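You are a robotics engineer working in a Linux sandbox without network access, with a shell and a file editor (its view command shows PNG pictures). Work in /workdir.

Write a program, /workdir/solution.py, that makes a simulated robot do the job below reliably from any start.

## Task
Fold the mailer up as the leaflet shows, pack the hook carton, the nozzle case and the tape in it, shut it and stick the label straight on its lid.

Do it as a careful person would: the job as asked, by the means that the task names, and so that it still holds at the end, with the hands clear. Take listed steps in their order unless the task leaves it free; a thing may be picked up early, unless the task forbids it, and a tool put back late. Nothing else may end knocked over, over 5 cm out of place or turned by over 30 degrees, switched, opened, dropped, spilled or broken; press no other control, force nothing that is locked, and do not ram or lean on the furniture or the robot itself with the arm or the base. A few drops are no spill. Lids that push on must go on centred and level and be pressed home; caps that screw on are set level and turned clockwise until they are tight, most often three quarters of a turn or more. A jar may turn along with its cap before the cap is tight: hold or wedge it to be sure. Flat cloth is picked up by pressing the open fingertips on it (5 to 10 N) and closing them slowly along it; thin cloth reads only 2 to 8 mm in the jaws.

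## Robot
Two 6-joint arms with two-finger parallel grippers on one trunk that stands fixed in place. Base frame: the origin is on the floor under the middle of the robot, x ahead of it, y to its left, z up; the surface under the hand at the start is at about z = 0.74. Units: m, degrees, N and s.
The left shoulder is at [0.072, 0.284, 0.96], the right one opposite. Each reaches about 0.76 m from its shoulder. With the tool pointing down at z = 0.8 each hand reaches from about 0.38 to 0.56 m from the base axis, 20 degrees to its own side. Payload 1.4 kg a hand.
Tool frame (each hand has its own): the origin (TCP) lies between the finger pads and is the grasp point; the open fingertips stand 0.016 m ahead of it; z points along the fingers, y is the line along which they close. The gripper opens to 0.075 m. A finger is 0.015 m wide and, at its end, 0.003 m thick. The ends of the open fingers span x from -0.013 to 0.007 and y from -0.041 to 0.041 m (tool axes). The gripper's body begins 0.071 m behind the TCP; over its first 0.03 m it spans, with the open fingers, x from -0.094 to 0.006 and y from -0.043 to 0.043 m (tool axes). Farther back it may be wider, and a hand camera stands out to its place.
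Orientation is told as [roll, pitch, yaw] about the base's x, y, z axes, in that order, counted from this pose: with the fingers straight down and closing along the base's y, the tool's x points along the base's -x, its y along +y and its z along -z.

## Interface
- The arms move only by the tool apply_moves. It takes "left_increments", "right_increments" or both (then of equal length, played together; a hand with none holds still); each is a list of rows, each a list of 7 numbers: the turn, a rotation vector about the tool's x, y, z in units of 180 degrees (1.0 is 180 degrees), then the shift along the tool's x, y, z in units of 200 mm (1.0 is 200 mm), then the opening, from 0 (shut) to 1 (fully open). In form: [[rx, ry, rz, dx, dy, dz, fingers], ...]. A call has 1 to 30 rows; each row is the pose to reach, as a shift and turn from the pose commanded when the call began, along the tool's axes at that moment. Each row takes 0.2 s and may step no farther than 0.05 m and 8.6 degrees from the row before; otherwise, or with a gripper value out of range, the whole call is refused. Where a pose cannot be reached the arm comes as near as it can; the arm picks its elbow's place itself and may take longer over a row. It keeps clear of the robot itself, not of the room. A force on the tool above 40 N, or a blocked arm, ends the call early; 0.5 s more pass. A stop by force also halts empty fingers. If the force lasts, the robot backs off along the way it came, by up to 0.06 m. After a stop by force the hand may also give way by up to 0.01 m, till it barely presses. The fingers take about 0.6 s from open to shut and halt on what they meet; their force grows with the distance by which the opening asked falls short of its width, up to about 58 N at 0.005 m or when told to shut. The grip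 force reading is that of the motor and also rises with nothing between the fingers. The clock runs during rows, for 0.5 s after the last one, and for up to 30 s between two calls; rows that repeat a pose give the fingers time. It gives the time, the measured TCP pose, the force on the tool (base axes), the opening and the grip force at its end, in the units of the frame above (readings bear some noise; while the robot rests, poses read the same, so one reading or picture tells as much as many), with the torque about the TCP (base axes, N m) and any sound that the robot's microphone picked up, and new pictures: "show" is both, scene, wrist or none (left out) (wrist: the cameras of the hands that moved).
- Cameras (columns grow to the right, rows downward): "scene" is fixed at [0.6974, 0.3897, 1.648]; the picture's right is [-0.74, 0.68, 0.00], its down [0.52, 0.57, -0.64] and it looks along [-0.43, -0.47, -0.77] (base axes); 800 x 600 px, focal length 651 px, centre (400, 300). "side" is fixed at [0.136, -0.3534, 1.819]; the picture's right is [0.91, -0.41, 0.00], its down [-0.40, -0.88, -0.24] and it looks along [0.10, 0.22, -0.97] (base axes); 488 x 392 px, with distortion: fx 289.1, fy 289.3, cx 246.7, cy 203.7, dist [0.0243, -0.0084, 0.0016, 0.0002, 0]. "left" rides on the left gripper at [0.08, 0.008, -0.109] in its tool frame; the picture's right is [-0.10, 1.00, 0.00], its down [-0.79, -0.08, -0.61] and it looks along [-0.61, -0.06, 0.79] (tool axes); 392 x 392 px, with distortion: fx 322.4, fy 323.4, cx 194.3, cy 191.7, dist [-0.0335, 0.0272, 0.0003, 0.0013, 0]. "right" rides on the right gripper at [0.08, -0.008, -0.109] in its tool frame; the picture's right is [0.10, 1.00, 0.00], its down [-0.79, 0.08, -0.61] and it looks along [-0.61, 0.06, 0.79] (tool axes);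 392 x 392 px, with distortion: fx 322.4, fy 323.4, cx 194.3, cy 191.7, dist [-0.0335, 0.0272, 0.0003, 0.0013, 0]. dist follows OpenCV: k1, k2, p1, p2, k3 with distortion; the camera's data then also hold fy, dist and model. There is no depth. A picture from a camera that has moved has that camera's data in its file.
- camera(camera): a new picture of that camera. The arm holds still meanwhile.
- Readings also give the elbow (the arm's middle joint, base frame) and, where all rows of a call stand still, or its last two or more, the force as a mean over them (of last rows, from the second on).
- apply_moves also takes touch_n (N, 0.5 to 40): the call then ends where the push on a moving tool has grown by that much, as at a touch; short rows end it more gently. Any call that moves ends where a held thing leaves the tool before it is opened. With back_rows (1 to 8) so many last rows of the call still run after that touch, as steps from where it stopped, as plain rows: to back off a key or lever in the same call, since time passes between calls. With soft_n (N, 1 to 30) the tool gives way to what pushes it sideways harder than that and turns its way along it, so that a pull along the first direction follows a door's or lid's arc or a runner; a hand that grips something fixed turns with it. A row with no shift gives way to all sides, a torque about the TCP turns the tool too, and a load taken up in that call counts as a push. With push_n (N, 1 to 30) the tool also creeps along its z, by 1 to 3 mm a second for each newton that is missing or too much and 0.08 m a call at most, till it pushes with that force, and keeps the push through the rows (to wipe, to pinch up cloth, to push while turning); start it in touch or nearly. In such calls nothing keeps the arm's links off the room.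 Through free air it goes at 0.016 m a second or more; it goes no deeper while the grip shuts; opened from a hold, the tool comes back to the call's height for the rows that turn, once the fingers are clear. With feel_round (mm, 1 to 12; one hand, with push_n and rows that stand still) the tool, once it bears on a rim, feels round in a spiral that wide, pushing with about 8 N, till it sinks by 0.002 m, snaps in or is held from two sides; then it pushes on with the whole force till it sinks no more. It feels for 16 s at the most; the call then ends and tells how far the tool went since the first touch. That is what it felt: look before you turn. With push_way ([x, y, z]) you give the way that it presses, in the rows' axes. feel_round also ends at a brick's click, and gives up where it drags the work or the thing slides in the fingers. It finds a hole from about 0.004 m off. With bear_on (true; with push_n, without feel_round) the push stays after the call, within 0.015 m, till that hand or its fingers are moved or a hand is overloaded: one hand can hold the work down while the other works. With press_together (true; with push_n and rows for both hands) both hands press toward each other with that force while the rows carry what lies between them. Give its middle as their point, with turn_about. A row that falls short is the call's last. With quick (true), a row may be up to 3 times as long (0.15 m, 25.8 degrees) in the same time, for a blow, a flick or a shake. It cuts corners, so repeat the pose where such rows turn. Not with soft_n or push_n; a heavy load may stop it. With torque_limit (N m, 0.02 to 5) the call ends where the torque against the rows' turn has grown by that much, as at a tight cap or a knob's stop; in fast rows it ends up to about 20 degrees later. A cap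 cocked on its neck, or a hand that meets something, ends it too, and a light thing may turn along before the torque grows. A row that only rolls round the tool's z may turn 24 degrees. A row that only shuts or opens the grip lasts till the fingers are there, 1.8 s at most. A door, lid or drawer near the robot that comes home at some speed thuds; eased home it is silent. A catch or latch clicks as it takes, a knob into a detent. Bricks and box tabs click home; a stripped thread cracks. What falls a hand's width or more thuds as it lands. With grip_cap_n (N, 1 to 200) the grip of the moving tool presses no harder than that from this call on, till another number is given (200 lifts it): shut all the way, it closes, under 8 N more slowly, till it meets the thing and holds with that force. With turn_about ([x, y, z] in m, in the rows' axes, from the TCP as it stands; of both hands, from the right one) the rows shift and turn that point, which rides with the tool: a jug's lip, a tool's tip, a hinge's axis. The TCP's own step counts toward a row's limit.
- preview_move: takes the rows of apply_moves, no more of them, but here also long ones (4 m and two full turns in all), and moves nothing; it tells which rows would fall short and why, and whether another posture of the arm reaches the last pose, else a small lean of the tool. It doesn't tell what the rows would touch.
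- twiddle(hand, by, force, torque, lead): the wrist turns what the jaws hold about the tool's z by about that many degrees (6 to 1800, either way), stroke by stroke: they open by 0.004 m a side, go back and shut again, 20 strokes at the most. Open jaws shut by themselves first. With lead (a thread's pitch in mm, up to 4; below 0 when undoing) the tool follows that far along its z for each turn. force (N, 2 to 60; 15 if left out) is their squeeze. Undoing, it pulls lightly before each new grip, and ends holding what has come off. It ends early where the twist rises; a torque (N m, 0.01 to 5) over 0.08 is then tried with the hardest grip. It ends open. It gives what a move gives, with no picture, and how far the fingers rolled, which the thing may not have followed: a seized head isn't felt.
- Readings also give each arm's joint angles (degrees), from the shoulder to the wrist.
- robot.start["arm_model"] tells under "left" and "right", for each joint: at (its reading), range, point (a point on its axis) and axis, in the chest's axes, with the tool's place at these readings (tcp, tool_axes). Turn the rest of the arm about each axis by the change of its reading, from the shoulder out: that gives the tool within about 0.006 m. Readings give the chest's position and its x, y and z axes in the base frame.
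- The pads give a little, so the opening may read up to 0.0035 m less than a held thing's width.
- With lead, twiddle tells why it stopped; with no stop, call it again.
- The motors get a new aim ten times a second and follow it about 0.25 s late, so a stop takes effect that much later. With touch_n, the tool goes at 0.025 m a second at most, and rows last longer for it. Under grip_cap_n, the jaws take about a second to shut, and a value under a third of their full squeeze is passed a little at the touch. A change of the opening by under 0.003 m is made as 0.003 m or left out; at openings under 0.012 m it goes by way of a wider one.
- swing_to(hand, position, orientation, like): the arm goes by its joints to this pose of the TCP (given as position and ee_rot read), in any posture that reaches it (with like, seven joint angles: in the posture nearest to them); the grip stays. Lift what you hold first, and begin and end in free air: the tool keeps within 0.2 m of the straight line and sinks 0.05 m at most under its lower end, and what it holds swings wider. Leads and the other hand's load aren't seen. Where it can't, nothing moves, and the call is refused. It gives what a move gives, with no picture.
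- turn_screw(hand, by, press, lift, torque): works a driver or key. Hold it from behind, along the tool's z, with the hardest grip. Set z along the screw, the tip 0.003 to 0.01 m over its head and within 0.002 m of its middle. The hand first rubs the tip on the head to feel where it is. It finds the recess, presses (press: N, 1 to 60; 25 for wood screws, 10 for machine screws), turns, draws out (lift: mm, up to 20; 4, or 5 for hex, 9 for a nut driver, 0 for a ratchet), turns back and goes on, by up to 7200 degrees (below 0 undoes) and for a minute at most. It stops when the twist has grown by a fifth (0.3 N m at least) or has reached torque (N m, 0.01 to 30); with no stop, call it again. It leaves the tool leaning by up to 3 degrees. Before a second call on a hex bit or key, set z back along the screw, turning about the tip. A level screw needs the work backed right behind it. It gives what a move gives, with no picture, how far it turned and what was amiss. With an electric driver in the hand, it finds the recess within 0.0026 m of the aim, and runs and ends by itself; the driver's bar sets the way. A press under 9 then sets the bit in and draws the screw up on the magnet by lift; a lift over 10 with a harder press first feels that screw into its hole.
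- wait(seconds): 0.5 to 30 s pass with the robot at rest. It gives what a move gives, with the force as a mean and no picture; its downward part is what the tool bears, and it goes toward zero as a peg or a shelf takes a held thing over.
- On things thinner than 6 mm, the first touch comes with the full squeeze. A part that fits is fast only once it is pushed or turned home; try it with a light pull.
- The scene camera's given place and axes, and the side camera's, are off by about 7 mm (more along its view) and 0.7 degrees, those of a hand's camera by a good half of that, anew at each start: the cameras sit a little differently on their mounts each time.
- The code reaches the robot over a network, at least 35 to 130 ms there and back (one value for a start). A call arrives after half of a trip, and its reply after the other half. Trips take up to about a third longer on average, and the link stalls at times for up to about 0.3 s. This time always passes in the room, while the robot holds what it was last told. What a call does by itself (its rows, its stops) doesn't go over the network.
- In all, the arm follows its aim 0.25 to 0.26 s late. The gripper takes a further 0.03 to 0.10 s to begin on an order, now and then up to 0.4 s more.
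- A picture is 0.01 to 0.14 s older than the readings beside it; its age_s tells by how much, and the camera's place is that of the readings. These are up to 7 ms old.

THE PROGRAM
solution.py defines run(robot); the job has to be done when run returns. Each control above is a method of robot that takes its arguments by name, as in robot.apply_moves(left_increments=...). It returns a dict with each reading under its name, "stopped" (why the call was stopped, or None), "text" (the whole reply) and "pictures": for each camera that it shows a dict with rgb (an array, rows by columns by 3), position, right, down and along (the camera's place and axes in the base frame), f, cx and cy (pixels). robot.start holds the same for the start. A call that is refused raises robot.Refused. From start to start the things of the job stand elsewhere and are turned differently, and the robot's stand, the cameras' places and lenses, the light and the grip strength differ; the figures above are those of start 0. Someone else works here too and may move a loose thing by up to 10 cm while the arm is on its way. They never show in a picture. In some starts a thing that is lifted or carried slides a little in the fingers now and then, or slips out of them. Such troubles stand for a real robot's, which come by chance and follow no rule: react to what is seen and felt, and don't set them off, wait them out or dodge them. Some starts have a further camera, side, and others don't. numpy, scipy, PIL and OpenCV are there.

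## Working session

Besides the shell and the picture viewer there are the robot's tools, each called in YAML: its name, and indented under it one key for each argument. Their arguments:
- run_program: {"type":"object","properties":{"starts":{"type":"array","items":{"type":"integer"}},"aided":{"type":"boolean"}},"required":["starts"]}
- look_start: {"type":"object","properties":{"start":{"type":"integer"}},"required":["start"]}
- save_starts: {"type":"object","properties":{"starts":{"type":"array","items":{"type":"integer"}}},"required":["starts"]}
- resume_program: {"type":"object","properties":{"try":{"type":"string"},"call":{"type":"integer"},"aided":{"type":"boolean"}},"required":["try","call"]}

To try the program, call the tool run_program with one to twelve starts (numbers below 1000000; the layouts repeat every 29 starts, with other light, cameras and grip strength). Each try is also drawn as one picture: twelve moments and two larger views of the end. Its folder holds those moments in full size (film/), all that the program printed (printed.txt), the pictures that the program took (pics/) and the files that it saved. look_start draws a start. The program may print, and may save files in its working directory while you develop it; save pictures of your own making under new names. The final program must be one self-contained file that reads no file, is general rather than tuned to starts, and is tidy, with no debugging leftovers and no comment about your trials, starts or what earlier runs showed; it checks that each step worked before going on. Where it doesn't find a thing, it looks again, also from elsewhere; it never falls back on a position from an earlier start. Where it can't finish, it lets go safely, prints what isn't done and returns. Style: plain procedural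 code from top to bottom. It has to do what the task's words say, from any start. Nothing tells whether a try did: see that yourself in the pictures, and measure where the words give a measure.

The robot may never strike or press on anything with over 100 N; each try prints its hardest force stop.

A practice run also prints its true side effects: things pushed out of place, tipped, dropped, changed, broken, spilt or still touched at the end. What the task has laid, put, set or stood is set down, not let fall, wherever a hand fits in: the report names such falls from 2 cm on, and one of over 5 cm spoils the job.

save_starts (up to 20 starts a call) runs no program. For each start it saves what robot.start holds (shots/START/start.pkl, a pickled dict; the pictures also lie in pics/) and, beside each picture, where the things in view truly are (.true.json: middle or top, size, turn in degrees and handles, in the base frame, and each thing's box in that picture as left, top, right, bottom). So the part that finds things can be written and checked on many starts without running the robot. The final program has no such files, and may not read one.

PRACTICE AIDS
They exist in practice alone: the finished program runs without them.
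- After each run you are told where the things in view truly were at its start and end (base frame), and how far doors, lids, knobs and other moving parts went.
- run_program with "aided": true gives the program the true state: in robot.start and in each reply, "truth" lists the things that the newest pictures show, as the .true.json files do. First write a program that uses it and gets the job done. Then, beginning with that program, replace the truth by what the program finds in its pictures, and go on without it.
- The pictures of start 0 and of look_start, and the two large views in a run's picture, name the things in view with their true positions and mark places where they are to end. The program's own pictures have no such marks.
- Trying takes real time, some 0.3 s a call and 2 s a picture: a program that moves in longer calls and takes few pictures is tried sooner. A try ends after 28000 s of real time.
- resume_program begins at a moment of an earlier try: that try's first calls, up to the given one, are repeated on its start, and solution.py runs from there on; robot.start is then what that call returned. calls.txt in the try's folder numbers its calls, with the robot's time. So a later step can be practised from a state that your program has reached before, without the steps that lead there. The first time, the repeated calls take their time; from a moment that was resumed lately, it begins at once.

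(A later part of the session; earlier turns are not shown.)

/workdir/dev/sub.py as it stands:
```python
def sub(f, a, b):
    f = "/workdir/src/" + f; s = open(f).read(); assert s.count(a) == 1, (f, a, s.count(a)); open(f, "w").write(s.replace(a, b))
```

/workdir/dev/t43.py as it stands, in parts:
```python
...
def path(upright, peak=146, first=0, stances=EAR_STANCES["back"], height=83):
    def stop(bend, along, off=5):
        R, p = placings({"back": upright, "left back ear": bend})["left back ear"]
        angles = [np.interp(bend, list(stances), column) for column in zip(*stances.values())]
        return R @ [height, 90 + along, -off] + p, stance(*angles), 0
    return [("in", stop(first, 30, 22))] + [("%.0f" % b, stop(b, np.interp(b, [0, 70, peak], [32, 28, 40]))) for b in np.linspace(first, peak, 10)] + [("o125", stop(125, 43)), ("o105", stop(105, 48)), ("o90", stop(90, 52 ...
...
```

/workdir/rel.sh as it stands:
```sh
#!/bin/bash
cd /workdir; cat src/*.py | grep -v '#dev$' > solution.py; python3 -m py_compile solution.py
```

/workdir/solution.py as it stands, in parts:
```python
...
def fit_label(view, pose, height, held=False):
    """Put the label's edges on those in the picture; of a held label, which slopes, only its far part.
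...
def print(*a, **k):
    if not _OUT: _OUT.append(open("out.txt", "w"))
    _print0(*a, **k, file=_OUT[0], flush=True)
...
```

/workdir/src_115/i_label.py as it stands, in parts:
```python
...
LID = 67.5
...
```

```bash
cd /workdir && cat src/h_lid.py src/i_label.py
```

```text
# ---------------------------------------------------------------- the lid

LID = 67.5  # height of the shut lid, mm
SHUT = {"back": 90.5, "lid": 90, "flap": 89, "left wing": 89, "right wing": 89}


def on_lid(lid, flap, u, v):
    """Point on the outer face of the lid or its flap, from its place on the flat blank."""
    R, p = placings({"back": 90, "lid": lid, "flap": flap})["lid" if u < 223 else "flap"]
    return R @ [u, v, 0] + p


def lid_lean():
    """How far the lid has come from upright toward shut."""
    return S.folds["back"] + S.folds["lid"] - 90


def take_side(hand):
    """Pinch a finished side wall from above."""
    axes = leaning(0, 48)
    travel({hand: at(hand, (-32, 135, 110), leaning(15, 30), 26)})
    trace(hand, [((-26, 90, 84), leaning(0, 44), 26)])
    trace(hand, [((-14, 90, 48), axes, 26)], step=0.015)
    trace(hand, [((-14, 90, 48), axes, 0)], rest=3, grip_cap_n=200)
    if not pinches_card(hand):
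        raise Failed("the %s side wall is not caught" % hand)


def leave_side(hand):
    let_go(hand, 26, 0)
    trace(hand, [((-26, 90, 82), leaning(0, 44), 26), ((-32, 135, 110), leaning(15, 30), 26)], step=0.025)


def crease_flap():
    """Pinch the flap and fold it right over, so that it springs back to about square.

    The lid is tipped back meanwhile, as the hand cannot point upward.
    """
    def stop(lid, flap, opening=0, back=0):
        point, axes, _ = grip("flap", {"back": 90, "lid": lid, "flap": flap}, (254, 50), 35)
        return point - back * axes[:, 2], axes @ turn(Z, 180), opening

    lid, flap = lid_lean(), S.folds["flap"]
    travel({"right": at("right", *stop(lid, flap, 45, 60))})
    trace("right", [stop(lid, flap, 45)], step=0.02)
    trace("right", [stop(lid, flap)], rest=3, grip_cap_n=200)
    trace("right", [stop(-15, 30), stop(-30, 70), stop(-44, 110), stop(-53, 135), stop(-54, 140)], swing=5)
    peek("peak", "scene", *HANDS)  #dev
    pause(4)
    trace("right", [stop(-44, 115), stop(-25, 90), stop(0, 80)], swing=5)
    trace("right", [stop(0, 80, 24)], rest=2)
    trace("right", [stop(-4, 80, 24, 55)])


def crease_wing(hand):
    """Pinch a wing and fold it square; it springs half way back."""
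    def stop(bend, opening, back=0):
        point, axes, _ = grip("left wing", {"back": 90, "lid": lid, "left wing": bend}, (176, 120), 22)
        return point - back * axes[:, 2], axes, opening

    lid, first = lid_lean(), max(S.folds[hand + " wing"], -8) + 2
    travel({hand: at(hand, *stop(first + 3, 56, 50))})
    trace(hand, [stop(first, 56)], step=0.02)
    trace(hand, [stop(first, 0)], rest=3, grip_cap_n=200)
    trace(hand, [stop(bend, 0) for bend in np.linspace(first, 96, 8)], rest=6)
    trace(hand, [stop(72, 0), stop(52, 0)])
    trace(hand, [stop(52, 24)], rest=2)
    trace(hand, [stop(52, 24, 45)])


def flatten_wing(hand, gap):
    """Push a creased wing in with one finger and squeeze it toward the lid, so that it springs back to square."""
    def stop(v, opening, off=1):
        return R @ [168, v, -off] + p, axes, opening, 1

    folds = {"back": 90, "lid": lid_lean()}
    R, p = placings(folds)["lid"]
    axes = grip("left wing", folds, (176, 120), 22)[1]
    travel({hand: at(hand, *stop(158, 34, -55))})
    trace(hand, [stop(142, 34, 9)])
    trace(hand, [stop(84, 34, 9), stop(68, 32, 4), stop(59, 28)], step=0.012)
    trace(hand, [stop(58, gap)], rest=6)
    peek("squeezed", "scene", hand)  #dev
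    trace(hand, [stop(60, 30), stop(74, 36, 4), stop(125, 36, 7)], step=0.015)


def fold_wing(hand):
    """Fold a wing till it stays about square; a wing that stands out would catch on the side wall."""
    wing = hand + " wing"
    locate(hand, viewpoint="front")
    for gap in (11, 11, 9.5, 8):
        if S.folds[wing] < 35:
            crease_wing(hand)
            locate(hand, worked={wing: 50}, viewpoint="front")
        if S.folds[wing] >= 35:
            flatten_wing(hand, gap)
            locate(hand, worked={wing: 83}, viewpoint="front")
        if S.folds[wing] > 79.5:
            return
    raise Failed("the %s does not stay in" % wing)


def crease_lid():
    locate("left")
    take_side("left")
    shift_mailer("left", (0.45, free_y("box", [(0.45, 0)], -0.09, 0.01), 0))
    lean_on("left", 20)
    locate("right", viewpoint="front")
    for _ in range(2):
        crease_flap()
        locate("right", worked={"flap": 76, "lid": -5}, viewpoint="front")
        if S.folds["flap"] > 55:
            break
    else:
        raise Failed("the flap does not stay folded")
    shift_mailer("left", (0.405, free_y("box", [(0.405, 0)], 0.005, 0.05), 0))
    lean_on("left")
    fold_wing("right")
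    take_side("right")
    leave_side("left")
    shift_mailer("right", (0.405, free_y("wings", [(0.405, 0)], -0.15, 0.03), 0))
    lean_on("right")
    fold_wing("left")


def astride(lid, flap, ahead, along=42, slack=0):
    """Stop with the near fingertip on the flap, so far from its crease, and the far finger on the lid."""
    axes = stance(-90, ahead, 0) @ turn(Y, -np.interp(lid + flap, [70, 150], [35, 15]))
    front, ridge = on_lid(lid, flap, 223 + along, 0), on_lid(lid, 0, 222.9, 0)
    down = on_lid(lid, 0, 221.9, 0) - ridge
    back = ridge + down * ((front - ridge) @ axes[:, 2]) / (down @ axes[:, 2]) * (ahead < lid)
    return front, axes, (back - front) @ axes[:, 1] + slack, -1


def on_ridge(lid, u, ahead, opening, down=0):
    """Stop with the far finger's tip on the lid."""
    return on_lid(lid, 0, u, 0) - [0, 0, down], stance(-90, ahead, 0) @ turn(Y, -15), opening, 1


def shut_lid(hand):
    """Hold the flap folded under between the jaws, swing the lid down, let the flap out and press the lid home.

    Tells whether the fingers got down to the box's rim.
    """
    first = lid_lean()
    least = np.clip(first, 0, 46)
    point, *rest = astride(first, np.clip(S.folds["flap"], 70, 82), least, slack=10)
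    travel({hand: at(hand, point + [0, 110, 15], stance(-90, least, 42), *rest[1:])})
    trace(hand, [(point + [0, 0, 12], *rest)], step=0.02)
    for lid, flap, ahead, *more in ((1, 90, -3, 42, 7), (5, 102, -6, 42, 4), (8, 115, -3), (14, 118, 20),
                                    (27, 118, 34), (40, 118, 44), (52, 118, 46), (63, 118, 46, 38)):
        trace(hand, [astride(max(lid, first), flap, max(ahead, least - 6), *more)], step=0.008, swing=5)
        peek("%d %d" % (lid, flap), "scene", hand)  #dev
    trace(hand, [on_ridge(68, 203, 30, 45, 2)], step=0.008, swing=5)
    trace(hand, [on_ridge(72, 203, 12, 45, 2)], step=0.008, swing=5)
    peek("72", "scene", hand)  #dev
    trace(hand, [on_ridge(90, 203, 5, 45, 4)], step=0.004)
    bear_down(13, hand)
    pause(2)
    peek("home", "scene", hand)  #dev
    home = tip_height(hand) < LID
    trace(hand, [on_ridge(90, 203, 5, 45, -12)], step=0.004)
    trace(hand, [on_ridge(90, 203, 5, 45, -110)], step=0.015)
    return home


def close():
    """A lid whose flap missed the box springs half open again."""
    park("left")
    shift_mailer("right", (0.42, np.clip(S.pose[1], -0.08, -0.02), -17))
    leave_side("right")
    for _ in range(3):
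        locate("right", worked={"flap": 76}, viewpoint="front")
        home = shut_lid("right")
        S.folds.update(SHUT)
        locate("right", worked={"lid": 90})
        if lid_lean() > 70:
            break
    if not home or lid_lean() <= 70:
        raise Failed("the lid does not go home")
    S.folds.update(SHUT)
    S.locked.update(SHUT)


# ---------------------------------------------------------------- the label

LABEL_PLACE = -20  # v of the label's middle on the lid, mm


def label_grip(dip, slant, u, v, z, opening=0.0, roll=0.0):
    """Stop for the lower pad, with the jaws over and under the label's near edge.

    The hand slants in from the left, and the plane between its jaws dips toward the label's far edge.
    """
    axes = turn(X, roll) @ turn(Y, dip) @ turn(Z, -slant) @ np.column_stack([-Y, -Z, X])
    return np.array([u, v, z], float), axes, opening, 1


def on_corner(dip, back=0):
    """Place along u and height of the pinch when the label's near strip is bent up by the dip."""
    out, z = polar(dip, 17 + back)
    return -15 - out, z - 1.5


def choose_scoop(place):
    """Dip and slant at which the left hand reaches the label, and a stop from which it sees it."""
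    choices = []
    for dips, slants in (((35, 45, 30, 55), (20, 25, 30, 15, 10)), ((45, 55, 65), (20, 30, 38, 45))):
        for dip, slant in ((dip, slant) for dip in dips for slant in slants):
            stops = [label_grip(dip, slant, u, v, FEEDER + z, opening, roll) for u, v, z, opening, roll in (
                (-60, 15, 60, 40, 0), (-62, 40, -8, 30, 0), (-30, 40, 10, 30, 0), (-30, 40, 80, 0, 24))]
            choices.append(([at("left", *stop, pose=place) for stop in stops], (dip, slant, stops[0])))
    return within_reach("left", choices, "label")


def find_label():
    """The label's x, y and yaw and its height (mm) as the left hand sees them, and that hand's dip and slant."""
    place = search("label")
    for _ in range(4):
        dip, slant, stop = choose_scoop(place)
        travel({"left": at("left", *stop, pose=place)})
        S.tag = "find label"  #dev
        view = look("left")
        score, seen = spot(view, "label", place, 0.16, 0.002)
        seen, level, share = fit_label(view, seen, FEEDER) if score > 0.4 else (place, 0, 0)
        print("label %.2f share %.2f level %.1f" % (score, share, level), (seen - place) * [1000, 1000, 1], dip, slant)  #dev
        judge("label", seen)  #dev
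        if share < 0.4:
            park("left")
            place = search("label")
        elif (np.abs(seen - place) < [0.015, 0.015, 8]).all():
            return seen, level, dip, slant
        else:
            place = seen
    raise Failed("the label is not seen well enough")


def take_label():
    """Scoop up the label's free left corner, pinch it and peel the label off sideways. Gives the hand's slant."""
    place, level, dip, slant = find_label()

    def stop(u, v, z, opening=0.0, roll=0.0):
        return label_grip(dip, slant, u, v, level + z, opening, roll)

    opening, (u, z) = np.interp(dip, [35, 65], [26, 42]), on_corner(dip)
    under = min(-36, -43.5 + 8 / np.tan(np.radians(dip)))
    trace("left", [stop(-62, 44, 30, opening), stop(-62, 44, -8, opening)], place, step=0.015)
    trace("left", [stop(under, 40, -8, opening)], place, step=0.008)
    trace("left", [stop(under, 40, -2, opening), stop(u, 40, z, opening)], place, step=0.005)
    trace("left", [stop(u, 40, z)], place, rest=3, grip_cap_n=200)
    lab("shut", "left")  #dev
    way = [stop(*([0, line, 0] + turn(X, roll) @ [u, 40 - line, z]), roll=roll)
           for roll, line in ((8, 28), (16, 25), (24, 15), (24, -10), (24, -50), (24, -150))]
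    trace("left", way, place, step=0.005, swing=3)
    lab("off", "left", "scene")  #dev
    return slant


def label_error(held):
    """How far the label lies from its place on the lid (u, v in mm, yaw) as the right hand sees both from above."""
    view = look("right")
    guess = np.r_[S.pose[:2] * 1000, 0, 0, 0, S.pose[2], [S.folds[hinge] for hinge in HINGES]]
    state, _ = fit_mailer([view], guess, np.r_[8, 8, 3, 1, 1, 3, np.full(len(HINGES), 0.3)])
    axes = turn(Z, state[5])[:2, :2]
    wanted = np.r_[(state[:2] + axes @ [0.5, LABEL_PLACE]) / 1000, state[5]]
    seen, level, share = fit_label(view, wanted, LID + state[2] + 1, held)
    error = np.r_[(seen - wanted)[:2] @ axes * 1000, seen[2] - wanted[2]]
    print("label error", error, "level %.1f share %.2f" % (level - state[2], share), (state - guess)[:6])  #dev
    lab("   ")  #dev
    return error if share > 0.4 else None


def lay_label(slant):
    """Rest the label's far edge on the lid and slide it straight, pin that edge and draw the lower finger out.

    Laid flat it would stick at once. Tells whether there was a label in the hand.
    """
    def stop(u, v, z, opening=0.0):
        return label_grip(30, slant, u, v, LID + 8 + z, opening)

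    (u, z), (out, up) = on_corner(30), on_corner(30, 40)
    origin, axes = frame_of(S.pose)
    place = np.r_[(origin + axes @ [-0.001, LABEL_PLACE / 1000, 0])[:2], S.pose[2]]
    travel({"left": at("left", *stop(u, 40, 80), pose=place), "right": at("right", *VIEWPOINTS["lid"])})
    trace("left", [stop(u, 40, z)], place, step=0.008)
    S.tag = "laid"  #dev
    for attempt in range(5):
        error = label_error(held=True)
        if error is None and not attempt:
            trace("left", [stop(u, 40, 80)], place)
            return False
        if error is None or (np.abs(error) < [1.5, 3, 1.2]).all():
            break
        place = place - np.r_[axes[:2, :2] @ error[:2] / 1000, error[2]]
        trace("left", [stop(u, 40, z)], place, step=0.004, swing=2)
    pin = stance(0, 10, 22)
    travel({"right": at("right", (32, 50, 110), pin, 0)})
    trace("right", [((32, 40, LID + 8), pin)], step=0.012)
    trace("right", [((32, 40, LID - 2), pin)], step=0.004)
    bear_down(12, "right")
    rep("pinned", "right")  #dev
    lab("pinned", "scene")  #dev
    trace("left", [stop(u, 40, z - 5, 12)], place, rest=3)
    trace("left", [stop(out, 40, up - 7, 12)], place, step=0.005)
    lab("free", "scene")  #dev
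    trace("left", [stop(out, 80, 70, 12)], place)
    park("left")
    return True


def press_label():
    """Dab the label down all over, from its far edge to its near one; wiping would drag the box along."""
    axes, depth = stance(0, 10, 10), LID - lag("right")[2]
    way = [((32, 40, LID + 12), axes)]
    for u, columns in ((32, 1), (0, -1), (-30, 1)):
        for v in (60, 40, 20, 0, -20)[::columns]:
            way += [((u, v, z), axes) for z in (LID + 8, depth, depth, depth, LID + 8)]
    trace("right", way, step=0.02)
    trace("right", [((-40, 60, LID + 70), axes)])


def label():
    for _ in range(3):
        park(*HANDS)
        if lay_label(take_label()):
            break
    else:
        raise Failed("the label is not caught")
    press_label()
    locate("right", viewpoint="lid")
    error = label_error(held=False)
    park("right")
    if error is None or abs(error[2]) > 5:
        raise Failed("the label does not lie straight on the lid")
```

```bash
cd /workdir && ./rel.sh && wc -l solution.py && grep -n "print(\|#dev\|truth\|pickle\|open(" solution.py; python3 - <<'EOF'
import ast, builtins, re
src = open('/workdir/solution.py').read(); tree = ast.parse(src)
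ns = {}; exec(src, ns)
import symtable
def walk(t):
    yield t
    for c in t.get_children(): yield from walk(c)
used = set()
for t in walk(symtable.symtable(src, 'x', 'exec')):
    for s in t.get_symbols():
        if s.is_referenced() and (s.is_global() or t.get_type() == 'module'):
            used.add(s.get_name())
            if s.get_name() not in ns and not hasattr(builtins, s.get_name()): print("undefined", s.get_name(), t.get_name())
        if t.get_type() == 'function' and s.is_local() and not s.is_referenced() and s.get_name() != '_' and not s.get_name().startswith('.'):
            if not any(s.get_name() in [x.get_name() for x in c.get_symbols()] for c in walk(t) if c is not t): print("unused local", t.get_name(), s.get_name())
print("unused", [n for n in ns if n not in used and not n.startswith('__')])
sets = set(re.findall(r"S\.(\w+)", src)); print(sets)
print(max(len(l) for l in src.splitlines()))
EOF
```

```text
1983 solution.py
1968:            print("The %s hand could not be taken clear." % hand)
1981:            print("Stopped: %s. Not done: %s." % (reason, ", ".join(name for _, name in steps[index:])))
1983:    print("The mailer is folded, packed, shut and labelled.")
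undefined u top
undefined v top
unused local rows_between index
unused local send p0
unused local send R0
unused local move rest
unused local fit_outline reach
unused local trace pose
unused local bear_down force
unused local lift_edge length
unused local panel_tables sense
unused local panel_tables along
unused local block ys
unused local block zs
unused local robot_mask half
unused local find_edges picture
unused local find_edges along
unused local find_edges line
unused local misses R
unused local misses p
unused local scan views_now
unused local locate viewpoint
unused local drag_blank nearest
unused local note_edge pictures
unused local choose_grasp yaws
unused local choose_grasp leans
unused local choose_scoop place
unused local label_error level
unused local press_label u
unused local press_label v
unused ['run']
{'values', 'robot', 'pose', 'items', 'mount', 'heard', 'last', 'index', 'folds', 'obstacles', 'locked', 'edge', 'fixed', 'errors', 'stopped', 'home', 'opening', 'command'}
135
```

```bash
cd /workdir && python3 - <<'EOF'
import sys; sys.path.insert(0,'dev')
from sub import sub
sub('i_label.py', 'seen, level, share = fit_label(view, wanted, LID + state[2] + 1, held)', 'seen, _, share = fit_label(view, wanted, LID + state[2] + 1, held)')
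sub('i_label.py', '"level %.1f share %.2f" % (level - state[2], share)', '"share %.2f" % share')
EOF
./rel.sh; cat -s solution.py | wc -l; grep -n -B3 -A1 "^# -----" solution.py | head -80; grep -c "" solution.py
```

```text
1829
34-    """A step that did not work and cannot be made good."""
35-
36-
37:# ---------------------------------------------------------------- geometry
38-
--
54-    return Rotation.from_euler("xyz", angles, degrees=True).as_matrix() @ DOWN
55-
56-
57:# ---------------------------------------------------------------- arms
58-
--
261-        S.mount[hand] = camera._replace(p=R.T @ (camera.p - p), R=R.T @ camera.R)
262-
263-
264:# ---------------------------------------------------------------- cameras
265-
--
314-    return cv2.remap(view.rgb, pixels[..., 0], pixels[..., 1], cv2.INTER_LINEAR).astype(np.float32), seen
315-
316-
317:# ---------------------------------------------------------------- the flat blank
318-
--
429-    return x, np.linalg.inv(normal)
430-
431-
432:# ---------------------------------------------------------------- calibration
433-
--
505-    return pose + fit.x[:3] * [0.001, 0.001, 1]
506-
507-
508:# ---------------------------------------------------------------- poses in the mailer's frame
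509-
--
617-    S.last = S.robot.wait(seconds=seconds)
618-
619-
620:# ---------------------------------------------------------------- the mailer as hinged panels
621-
--
666-    return R @ np.r_[uv, 1.5] + p, np.column_stack([np.cross(R[:, 2], back), -R[:, 2], -back]), opening
667-
668-
669:# ---------------------------------------------------------------- seeing the mailer
670-
--
898-    raise Failed("the mailer is not seen as it should be")
899-
900-
901:# ---------------------------------------------------------------- seeing the other things
902-
--
1017-    return np.r_[state[:2] / 1000, state[3]], state[2] - TABLE * 1000, (np.abs(misses(x)) < 1).sum() / len(marks)
1018-
1019-
1020:# ---------------------------------------------------------------- room on the table
1021-
--
1124-    note_edge()
1125-
1126-
1127:# ---------------------------------------------------------------- front and back wall
1128-
--
1219-    raise_front_wall(y)
1220-
1221-
1222:# ---------------------------------------------------------------- ears and side walls
1223-
--
1472-    park("right")
1473-
1474-
1475:# ---------------------------------------------------------------- packing
1476-
--
1634-            raise Failed("the %s does not get into the mailer" % name)
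1635-
1983
```

run_program:
  starts: [145,146,147,148,149,150,151,152,153,154,157,166]

```text
start 145: the program ran to its end; ended at 958 s after 732 calls; force stops 0; side effects: none; picture: runs/139_start145/film.png
truly, at the start (base frame, m): mailer middle [0.306, -0.111, 0.741], turned -69.0 degrees; hook carton middle [0.336, -0.546, 0.752], turned 154.0 degrees; mailer inside top [0.31, -0.11, 0.743], turned -69.0 degrees; nozzle case middle [0.375, -0.477, 0.752], turned 144.0 degrees; tape middle [0.415, -0.407, 0.752], turned -30.0 degrees; label middle [0.34, 0.285, 0.815], turned -98.0 degrees; mailer left outer wall middle [0.26, 0.006, 0.741], turned to -0.0 degrees (shut 90.0, open 0.0); mailer left wall top middle [0.247, 0.04, 0.741], turned to 0.0 degrees (shut 90.0, open 0.0); mailer left back ear middle [0.344, 0.026, 0.741], turned to 0.0 degrees (shut 90.0, open 0.0); mailer left front ear middle [0.185, -0.036, 0.741], turned to -0.0 degrees (shut 90.0, open 0.0); mailer left inner wall middle [0.234, 0.073, 0.741], turned to 0.0 degrees (shut 90.0, open 0.0); mailer right front ear middle [0.268, -0.248, 0.741], turned to -0.0 degrees (shut 90.0, open 0.0); mailer back wall middle [0.387, -0.08, 0.741], turned to -0.0 degrees (shut 90.0, open 0.0); mailer right inner wall middle [0.377, -0.295, 0.741], turned to 0.0 degrees (shut 90.0, open 0.0); mailer front wall middle [0.226, -0.142, 0.741], turned to 0.0 degrees (shut 90.0, open 0.0); mailer right wall top middle [0.365, -0.262, 0.741], turned to 0.0 degrees (shut 90.0, open 0.0)
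truly, at the end (base frame, m): mailer middle [0.494, -0.107, 0.741], turned -104.0 degrees; hook carton middle [0.503, -0.052, 0.751], turned 166.0 degrees; mailer inside top [0.498, -0.108, 0.743], turned -104.0 degrees; nozzle case middle [0.488, -0.099, 0.751], turned 163.0 degrees; tape middle [0.473, -0.159, 0.751], turned -26.0 degrees; label middle [0.34, 0.285, 0.815], turned -98.0 degrees; label feeder middle [0.377, 0.28, 0.777], turned -98.0 degrees; order tray middle [0.375, -0.477, 0.746], turned 150.0 degrees; mailer right lid wing middle [0.471, -0.186, 0.817], turned to 88.3 degrees (shut 90.0, open 0.0); mailer right wall top middle [0.473, -0.194, 0.807], turned to 82.1 degrees (shut 90.0, open 0.0); mailer right outer wall middle [0.472, -0.197, 0.774], turned to 89.6 degrees (shut 90.0, open 0.0); mailer tuck flap middle [0.437, -0.093, 0.853], turned to 62.4 degrees (shut 90.0, open 0.0); mailer lid middle [0.504, -0.109, 0.836], turned to 53.9 degrees (shut 90.0, open 0.0); mailer front wall middle [0.442, -0.094, 0.774], turned to 90.9 degrees (shut 90.0, open 0.0); mailer back wall middle [0.546, -0.119, 0.774], turned to 91.2 degrees (shut 90.0, open 0.0); mailer left lid wing middle [0.51, -0.025, 0.817], turned to 88.3 degrees (shut 90.0, open 0.0)
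truly, parts that move: mailer left outer wall turns from 90 (shut) to 0 (open) degrees: -0 at the start, -0 to 92.6 on the way, 89.6 at the end; mailer left wall top turns from 90 (shut) to 0 (open) degrees: 0 at the start, 0 to 99.1 on the way, 82.5 at the end; mailer left back ear turns from 90 (shut) to 0 (open) degrees: 0 at the start, 0 to 138.8 on the way, 89.5 at the end; mailer left front ear turns from 90 (shut) to 0 (open) degrees: -0 at the start, -0 to 141.4 on the way, 89.5 at the end; mailer left inner wall turns from 90 (shut) to 0 (open) degrees: 0 at the start, 0 to 105.7 on the way, 96.9 at the end; mailer right front ear turns from 90 (shut) to 0 (open) degrees: -0 at the start, -0 to 140.7 on the way, 89.5 at the end; mailer back wall turns from 90 (shut) to 0 (open) degrees: -0 at the start, -0 to 139 on the way, 91.2 at the end; mailer right inner wall turns from 90 (shut) to 0 (open) degrees: 0 at the start, -0.1 to 107.8 on the way, 97.2 at the end
Stopped: the lid does not go home. Not done: shutting the lid, labelling.

start 146: the program ran to its end; ended at 873 s after 649 calls; force stops 0; side effects: none; picture: runs/139_start146/film.png
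truly, at the start (base frame, m): mailer middle [0.438, -0.13, 0.741], turned -101.0 degrees; hook carton middle [0.455, -0.489, 0.752], turned 142.0 degrees; mailer inside top [0.441, -0.13, 0.743], turned -101.0 degrees; nozzle case middle [0.508, -0.429, 0.752], turned 132.0 degrees; tape middle [0.562, -0.37, 0.752], turned -42.0 degrees; label middle [0.423, 0.315, 0.815], turned -117.0 degrees; mailer left front ear middle [0.377, -0.001, 0.741], turned to -0.0 degrees (shut 90.0, open 0.0); mailer front wall middle [0.353, -0.113, 0.741], turned to 0.0 degrees (shut 90.0, open 0.0); mailer left outer wall middle [0.462, -0.006, 0.741], turned to -0.0 degrees (shut 90.0, open 0.0); mailer left wall top middle [0.469, 0.029, 0.741], turned to 0.0 degrees (shut 90.0, open 0.0); mailer left inner wall middle [0.476, 0.064, 0.741], turned to 0.0 degrees (shut 90.0, open 0.0); mailer right front ear middle [0.332, -0.224, 0.741], turned to -0.0 degrees (shut 90.0, open 0.0); mailer left back ear middle [0.543, -0.035, 0.741], turned to 0.0 degrees (shut 90.0, open 0.0); mailer right outer wall middle [0.413, -0.253, 0.741], turned to -0.0 degrees (shut 90.0, open 0.0); mailer back wall middle [0.523, -0.147, 0.741], turned to -0.0 degrees (shut 90.0, open 0.0); mailer right wall top middle [0.406, -0.288, 0.741], turned to 0.0 degrees (shut 90.0, open 0.0)
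truly, at the end (base frame, m): label middle [0.413, -0.09, 0.806], turned -106.0 degrees; label feeder middle [0.457, 0.299, 0.777], turned -117.0 degrees; mailer right wall top middle [0.393, -0.161, 0.807], turned to 81.1 degrees (shut 90.0, open 0.0); mailer right outer wall middle [0.392, -0.164, 0.774], turned to 89.6 degrees (shut 90.0, open 0.0); mailer right inner wall middle [0.394, -0.157, 0.776], turned to 98.2 degrees (shut 90.0, open 0.0); mailer right lid wing middle [0.396, -0.153, 0.78], turned to 89.1 degrees (shut 90.0, open 0.0); order tray middle [0.508, -0.429, 0.746], turned 138.0 degrees; mailer lid middle [0.417, -0.074, 0.804], turned to 91.5 degrees (shut 90.0, open 0.0); mailer front wall middle [0.364, -0.059, 0.774], turned to 89.3 degrees (shut 90.0, open 0.0); mailer back wall middle [0.468, -0.088, 0.774], turned to 91.1 degrees (shut 90.0, open 0.0); mailer left wall top middle [0.44, 0.013, 0.807], turned to 82.1 degrees (shut 90.0, open 0.0); mailer left outer wall middle [0.441, 0.017, 0.774], turned to 89.6 degrees (shut 90.0, open 0.0)
truly, parts that move: mailer left front ear turns from 90 (shut) to 0 (open) degrees: -0 at the start, -0 to 139.4 on the way, 89.5 at the end; mailer front wall turns from 90 (shut) to 0 (open) degrees: 0 at the start, 0 to 114.4 on the way, 89.3 at the end; mailer left outer wall turns from 90 (shut) to 0 (open) degrees: -0 at the start, -0 to 93 on the way, 89.6 at the end; mailer left wall top turns from 90 (shut) to 0 (open) degrees: 0 at the start, 0 to 98.8 on the way, 82.1 at the end; mailer left inner wall turns from 90 (shut) to 0 (open) degrees: 0 at the start, 0 to 109.1 on the way, 97.2 at the end; mailer right front ear turns from 90 (shut) to 0 (open) degrees: -0 at the start, -0 to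 141.7 on the way, 89.5 at the end; mailer left back ear turns from 90 (shut) to 0 (open) degrees: 0 at the start, -1.1 to 137.2 on the way, 89.5 at the end; mailer right outer wall turns from 90 (shut) to 0 (open) degrees: -0 at the start, -0 to 91.6 on the way, 89.6 at the end
The mailer is folded, packed, shut and labelled.

start 147: the program ran to its end; ended at 951 s after 687 calls; force stops 0; side effects: none; picture: runs/139_start147/film.png
truly, at the start (base frame, m): mailer middle [0.318, -0.106, 0.741], turned -92.0 degrees; hook carton middle [0.529, -0.415, 0.752], turned -64.0 degrees; mailer inside top [0.322, -0.106, 0.743], turned -92.0 degrees; nozzle case middle [0.455, -0.446, 0.752], turned -74.0 degrees; tape middle [0.381, -0.476, 0.752], turned 112.0 degrees; label middle [0.363, 0.265, 0.815], turned -107.0 degrees; mailer left front ear middle [0.237, 0.011, 0.741], turned to -0.0 degrees (shut 90.0, open 0.0); mailer left outer wall middle [0.322, 0.02, 0.741], turned to -0.0 degrees (shut 90.0, open 0.0); mailer left wall top middle [0.324, 0.056, 0.741], turned to 0.0 degrees (shut 90.0, open 0.0); mailer left inner wall middle [0.325, 0.091, 0.741], turned to 0.0 degrees (shut 90.0, open 0.0); mailer front wall middle [0.232, -0.103, 0.741], turned to 0.0 degrees (shut 90.0, open 0.0); mailer left back ear middle [0.407, 0.005, 0.741], turned to 0.0 degrees (shut 90.0, open 0.0); mailer back wall middle [0.404, -0.109, 0.741], turned to -0.0 degrees (shut 90.0, open 0.0); mailer left lid wing middle [0.493, -0.006, 0.741], turned to 0.0 degrees (shut 90.0, open 0.0); mailer right front ear middle [0.229, -0.217, 0.741], turned to -0.0 degrees (shut 90.0, open 0.0); mailer right outer wall middle [0.313, -0.232, 0.741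], turned to -0.0 degrees (shut 90.0, open 0.0)
truly, at the end (base frame, m): label middle [0.41, -0.104, 0.806], turned -107.0 degrees; label feeder middle [0.4, 0.254, 0.777], turned -108.0 degrees; mailer right wall top middle [0.392, -0.172, 0.807], turned to 81.0 degrees (shut 90.0, open 0.0); order tray middle [0.455, -0.446, 0.746], turned -68.0 degrees; mailer right outer wall middle [0.391, -0.175, 0.774], turned to 89.6 degrees (shut 90.0, open 0.0); mailer right lid wing middle [0.395, -0.165, 0.78], turned to 89.1 degrees (shut 90.0, open 0.0); mailer lid middle [0.417, -0.085, 0.804], turned to 91.5 degrees (shut 90.0, open 0.0); mailer front wall middle [0.365, -0.07, 0.774], turned to 89.3 degrees (shut 90.0, open 0.0); mailer back wall middle [0.468, -0.1, 0.774], turned to 91.1 degrees (shut 90.0, open 0.0); mailer left wall top middle [0.442, 0.001, 0.807], turned to 81.3 degrees (shut 90.0, open 0.0); mailer left outer wall middle [0.443, 0.004, 0.774], turned to 89.6 degrees (shut 90.0, open 0.0); mailer left inner wall middle [0.441, -0.002, 0.776], turned to 97.9 degrees (shut 90.0, open 0.0)
truly, parts that move: mailer left front ear turns from 90 (shut) to 0 (open) degrees: -0 at the start, -0 to 138.9 on the way, 89.5 at the end; mailer left outer wall turns from 90 (shut) to 0 (open) degrees: -0 at the start, -0 to 92.4 on the way, 89.6 at the end; mailer left wall top turns from 90 (shut) to 0 (open) degrees: 0 at the start, 0 to 98.9 on the way, 81.3 at the end; mailer left inner wall turns from 90 (shut) to 0 (open) degrees: 0 at the start, 0 to 108.6 on the way, 97.9 at the end; mailer front wall turns from 90 (shut) to 0 (open) degrees: 0 at the start, 0 to 114 on the way, 89.3 at the end; mailer left back ear turns from 90 (shut) to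 0 (open) degrees: 0 at the start, 0 to 135.1 on the way, 89.5 at the end; mailer back wall turns from 90 (shut) to 0 (open) degrees: -0 at the start, -0 to 139.3 on the way, 91.1 at the end; mailer left lid wing turns from 90 (shut) to 0 (open) degrees: 0 at the start, 0 to 159.1 on the way, 89.1 at the end
The mailer is folded, packed, shut and labelled.

start 148: the program ran to its end; ended at 845 s after 621 calls; force stops 0; side effects: none; picture: runs/139_start148/film.png
truly, at the start (base frame, m): mailer middle [0.383, 0.001, 0.741], turned -93.0 degrees; hook carton middle [0.496, -0.471, 0.752], turned -171.0 degrees; mailer inside top [0.387, 0.0, 0.743], turned -93.0 degrees; nozzle case middle [0.489, -0.391, 0.752], turned 179.0 degrees; tape middle [0.483, -0.311, 0.752], turned 5.0 degrees; label middle [0.387, 0.372, 0.815], turned -120.0 degrees; label feeder middle [0.419, 0.353, 0.777], turned -120.0 degrees; mailer left inner wall middle [0.392, 0.197, 0.741], turned to 0.0 degrees (shut 90.0, open 0.0); mailer left wall top middle [0.39, 0.162, 0.741], turned to 0.0 degrees (shut 90.0, open 0.0); mailer left front ear middle [0.303, 0.118, 0.741], turned to -0.0 degrees (shut 90.0, open 0.0); order tray middle [0.489, -0.391, 0.746], turned -175.0 degrees; mailer left outer wall middle [0.389, 0.126, 0.741], turned to -0.0 degrees (shut 90.0, open 0.0); mailer right inner wall middle [0.373, -0.196, 0.741], turned to 0.0 degrees (shut 90.0, open 0.0); mailer left back ear middle [0.473, 0.11, 0.741], turned to 0.0 degrees (shut 90.0, open 0.0)
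truly, at the end (base frame, m): label middle [0.416, -0.083, 0.806], turned -104.0 degrees; label feeder middle [0.42, 0.353, 0.777], turned -120.0 degrees; mailer right wall top middle [0.398, -0.155, 0.807], turned to 81.1 degrees (shut 90.0, open 0.0); order tray middle [0.489, -0.391, 0.746], turned -175.0 degrees; mailer right outer wall middle [0.397, -0.158, 0.774], turned to 89.6 degrees (shut 90.0, open 0.0); mailer right inner wall middle [0.399, -0.151, 0.776], turned to 98.2 degrees (shut 90.0, open 0.0); mailer right lid wing middle [0.401, -0.147, 0.78], turned to 89.1 degrees (shut 90.0, open 0.0); mailer lid middle [0.421, -0.067, 0.804], turned to 91.5 degrees (shut 90.0, open 0.0); mailer front wall middle [0.368, -0.054, 0.774], turned to 89.3 degrees (shut 90.0, open 0.0); mailer back wall middle [0.472, -0.081, 0.774], turned to 91.1 degrees (shut 90.0, open 0.0); mailer left wall top middle [0.443, 0.02, 0.807], turned to 82.1 degrees (shut 90.0, open 0.0); mailer left outer wall middle [0.443, 0.023, 0.774], turned to 89.6 degrees (shut 90.0, open 0.0); mailer left lid wing middle [0.442, 0.012, 0.78], turned to 89.1 degrees (shut 90.0, open 0.0)
truly, parts that move: mailer left inner wall turns from 90 (shut) to 0 (open) degrees: 0 at the start, 0 to 105.6 on the way, 97.2 at the end; mailer left wall top turns from 90 (shut) to 0 (open) degrees: 0 at the start, 0 to 99.1 on the way, 82.1 at the end; mailer left front ear turns from 90 (shut) to 0 (open) degrees: -0 at the start, -0 to 140.3 on the way, 89.5 at the end; mailer left outer wall turns from 90 (shut) to 0 (open) degrees: -0 at the start, -0 to 92 on the way, 89.6 at the end; mailer right inner wall turns from 90 (shut) to 0 (open) degrees: 0 at the start, 0 to 106.1 on the way,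 98.2 at the end; mailer left back ear turns from 90 (shut) to 0 (open) degrees: 0 at the start, -1.2 to 133.7 on the way, 89.5 at the end; mailer right wall top turns from 90 (shut) to 0 (open) degrees: 0 at the start, 0 to 98.9 on the way, 81.1 at the end; mailer right outer wall turns from 90 (shut) to 0 (open) degrees: -0 at the start, -0 to 91.1 on the way, 89.6 at the end
The mailer is folded, packed, shut and labelled.

start 149: the program ran to its end; ended at 908 s after 663 calls; force stops 0; side effects: none; picture: runs/139_start149/film.png
truly, at the start (base frame, m): mailer middle [0.266, -0.078, 0.741], turned -96.0 degrees; hook carton middle [0.383, -0.309, 0.752], turned -15.0 degrees; mailer inside top [0.27, -0.079, 0.743], turned -96.0 degrees; nozzle case middle [0.358, -0.385, 0.752], turned -25.0 degrees; tape middle [0.332, -0.46, 0.752], turned 161.0 degrees; label middle [0.286, 0.362, 0.815], turned -79.0 degrees; mailer left outer wall middle [0.279, 0.047, 0.741], turned to -0.0 degrees (shut 90.0, open 0.0); mailer right inner wall middle [0.247, -0.274, 0.741], turned to 0.0 degrees (shut 90.0, open 0.0); mailer right wall top middle [0.25, -0.239, 0.741], turned to 0.0 degrees (shut 90.0, open 0.0); mailer left wall top middle [0.282, 0.083, 0.741], turned to 0.0 degrees (shut 90.0, open 0.0); mailer left back ear middle [0.362, 0.027, 0.741], turned to 0.0 degrees (shut 90.0, open 0.0); mailer right outer wall middle [0.254, -0.204, 0.741], turned to -0.0 degrees (shut 90.0, open 0.0); mailer left front ear middle [0.193, 0.043, 0.741], turned to -0.0 degrees (shut 90.0, open 0.0); mailer left inner wall middle [0.286, 0.118, 0.741], turned to 0.0 degrees (shut 90.0, open 0.0); mailer right back ear middle [0.34, -0.2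, 0.741], turned to 0.0 degrees (shut 90.0, open 0.0); mailer back wall middle [0.352, -0.087, 0.741], turned to -0.0 degrees (shut 90.0, open 0.0)
truly, at the end (base frame, m): label middle [0.424, -0.04, 0.806], turned -107.0 degrees; label feeder middle [0.324, 0.369, 0.777], turned -80.0 degrees; order tray middle [0.358, -0.385, 0.746], turned -19.0 degrees; mailer right wall top middle [0.402, -0.111, 0.807], turned to 82.5 degrees (shut 90.0, open 0.0); mailer right outer wall middle [0.401, -0.114, 0.774], turned to 89.6 degrees (shut 90.0, open 0.0); mailer right inner wall middle [0.403, -0.108, 0.775], turned to 96.8 degrees (shut 90.0, open 0.0); mailer left wall top middle [0.455, 0.061, 0.807], turned to 80.9 degrees (shut 90.0, open 0.0); mailer left outer wall middle [0.456, 0.065, 0.774], turned to 89.6 degrees (shut 90.0, open 0.0); mailer lid middle [0.429, -0.025, 0.804], turned to 91.5 degrees (shut 90.0, open 0.0); mailer front wall middle [0.377, -0.009, 0.774], turned to 89.3 degrees (shut 90.0, open 0.0)
truly, parts that move: mailer left outer wall turns from 90 (shut) to 0 (open) degrees: -0 at the start, -0 to 92.2 on the way, 89.6 at the end; mailer right inner wall turns from 90 (shut) to 0 (open) degrees: 0 at the start, -0.1 to 104.8 on the way, 96.8 at the end; mailer right wall top turns from 90 (shut) to 0 (open) degrees: 0 at the start, -0.1 to 96.7 on the way, 82.5 at the end; mailer left wall top turns from 90 (shut) to 0 (open) degrees: 0 at the start, 0 to 99.2 on the way, 80.9 at the end; mailer left back ear turns from 90 (shut) to 0 (open) degrees: 0 at the start, -0.1 to 139.3 on the way, 89.5 at the end; mailer right outer wall turns from 90 (shut) to 0 (open) degrees: -0 at the start, -0 to 90.6 on the way, 89.6 at the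 end; mailer left front ear turns from 90 (shut) to 0 (open) degrees: -0 at the start, -0 to 141.6 on the way, 89.5 at the end; mailer left inner wall turns from 90 (shut) to 0 (open) degrees: 0 at the start, 0 to 106.9 on the way, 98.4 at the end
The mailer is folded, packed, shut and labelled.

start 150: the program ran to its end; ended at 858 s after 652 calls; force stops 1, the hardest at 40 N; side effects: none; picture: runs/139_start150/film.png
truly, at the start (base frame, m): mailer middle [0.355, 0.024, 0.741], turned -77.0 degrees; hook carton middle [0.449, -0.279, 0.752], turned -16.0 degrees; mailer inside top [0.359, 0.025, 0.743], turned -77.0 degrees; nozzle case middle [0.422, -0.354, 0.752], turned -26.0 degrees; tape middle [0.394, -0.429, 0.752], turned 160.0 degrees; label middle [0.369, 0.402, 0.815], turned -99.0 degrees; mailer left outer wall middle [0.326, 0.147, 0.741], turned to -0.0 degrees (shut 90.0, open 0.0); mailer left front ear middle [0.246, 0.116, 0.741], turned to -0.0 degrees (shut 90.0, open 0.0); mailer front wall middle [0.271, 0.005, 0.741], turned to 0.0 degrees (shut 90.0, open 0.0); mailer left wall top middle [0.318, 0.182, 0.741], turned to 0.0 degrees (shut 90.0, open 0.0); mailer left back ear middle [0.412, 0.155, 0.741], turned to 0.0 degrees (shut 90.0, open 0.0); mailer back wall middle [0.439, 0.044, 0.741], turned to -0.0 degrees (shut 90.0, open 0.0); mailer left inner wall middle [0.31, 0.216, 0.741], turned to 0.0 degrees (shut 90.0, open 0.0); mailer right front ear middle [0.298, -0.106, 0.741], turned to -0.0 degrees (shut 90.0, open 0.0); mailer right outer wall middle [0.384, -0.098, 0.741], turned to -0.0 degrees (shut 90.0, open 0.0); mailer right inner wall middle [0.4, -0.167, 0.741], turned to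 0.0 degrees (shut 90.0, open 0.0)
truly, at the end (base frame, m): label middle [0.409, -0.041, 0.806], turned -108.0 degrees; label feeder middle [0.407, 0.397, 0.777], turned -100.0 degrees; order tray middle [0.422, -0.354, 0.746], turned -20.0 degrees; mailer right wall top middle [0.387, -0.109, 0.807], turned to 84.2 degrees (shut 90.0, open 0.0); mailer right outer wall middle [0.386, -0.112, 0.774], turned to 89.6 degrees (shut 90.0, open 0.0); mailer right inner wall middle [0.388, -0.106, 0.775], turned to 95.1 degrees (shut 90.0, open 0.0); mailer left wall top middle [0.442, 0.062, 0.807], turned to 81.7 degrees (shut 90.0, open 0.0); mailer left outer wall middle [0.443, 0.066, 0.774], turned to 89.6 degrees (shut 90.0, open 0.0); mailer left lid wing middle [0.441, 0.054, 0.78], turned to 89.1 degrees (shut 90.0, open 0.0); mailer lid middle [0.415, -0.024, 0.804], turned to 91.4 degrees (shut 90.0, open 0.0); mailer front wall middle [0.362, -0.007, 0.774], turned to 89.3 degrees (shut 90.0, open 0.0); mailer back wall middle [0.465, -0.04, 0.774], turned to 91.1 degrees (shut 90.0, open 0.0)
truly, parts that move: mailer left outer wall turns from 90 (shut) to 0 (open) degrees: -0 at the start, -0 to 92.9 on the way, 89.6 at the end; mailer left front ear turns from 90 (shut) to 0 (open) degrees: -0 at the start, -0 to 139.8 on the way, 89.5 at the end; mailer front wall turns from 90 (shut) to 0 (open) degrees: 0 at the start, -0.2 to 113 on the way, 89.3 at the end; mailer left wall top turns from 90 (shut) to 0 (open) degrees: 0 at the start, 0 to 98.7 on the way, 81.7 at the end; mailer left back ear turns from 90 (shut) to 0 (open) degrees: 0 at the start, 0 to 135.4 on the way, 89.5 at the end; mailer back wall turns from 90 (shut) to 0 (open) degrees: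 -0 at the start, -0.1 to 139.2 on the way, 91.1 at the end; mailer left inner wall turns from 90 (shut) to 0 (open) degrees: 0 at the start, 0 to 108.7 on the way, 97.6 at the end; mailer right front ear turns from 90 (shut) to 0 (open) degrees: -0 at the start, -0 to 139 on the way, 89.5 at the end
The mailer is folded, packed, shut and labelled.

start 151: the program ran to its end; ended at 964 s after 685 calls; force stops 1, the hardest at 40 N; side effects: none; picture: runs/139_start151/film.png
truly, at the start (base frame, m): mailer middle [0.318, 0.0, 0.741], turned -71.0 degrees; hook carton middle [0.46, -0.349, 0.752], turned -102.0 degrees; mailer inside top [0.321, 0.002, 0.743], turned -71.0 degrees; nozzle case middle [0.383, -0.327, 0.752], turned -112.0 degrees; tape middle [0.306, -0.305, 0.752], turned 74.0 degrees; label middle [0.386, 0.368, 0.815], turned -116.0 degrees; mailer left outer wall middle [0.276, 0.119, 0.741], turned to -0.0 degrees (shut 90.0, open 0.0); mailer front wall middle [0.236, -0.028, 0.741], turned to 0.0 degrees (shut 90.0, open 0.0); mailer left front ear middle [0.2, 0.08, 0.741], turned to -0.0 degrees (shut 90.0, open 0.0); mailer left wall top middle [0.264, 0.153, 0.741], turned to 0.0 degrees (shut 90.0, open 0.0); mailer left back ear middle [0.36, 0.136, 0.741], turned to 0.0 degrees (shut 90.0, open 0.0); mailer back wall middle [0.399, 0.029, 0.741], turned to -0.0 degrees (shut 90.0, open 0.0); mailer left inner wall middle [0.252, 0.186, 0.741], turned to 0.0 degrees (shut 90.0, open 0.0); order tray middle [0.383, -0.327, 0.746], turned -106.0 degrees; mailer right front ear middle [0.275, -0.135, 0.741], turned to -0.0 degrees (shut 90.0, open 0.0); mailer right inner wall middle [0.383, -0.186,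 0.741], turned to 0.0 degrees (shut 90.0, open 0.0)
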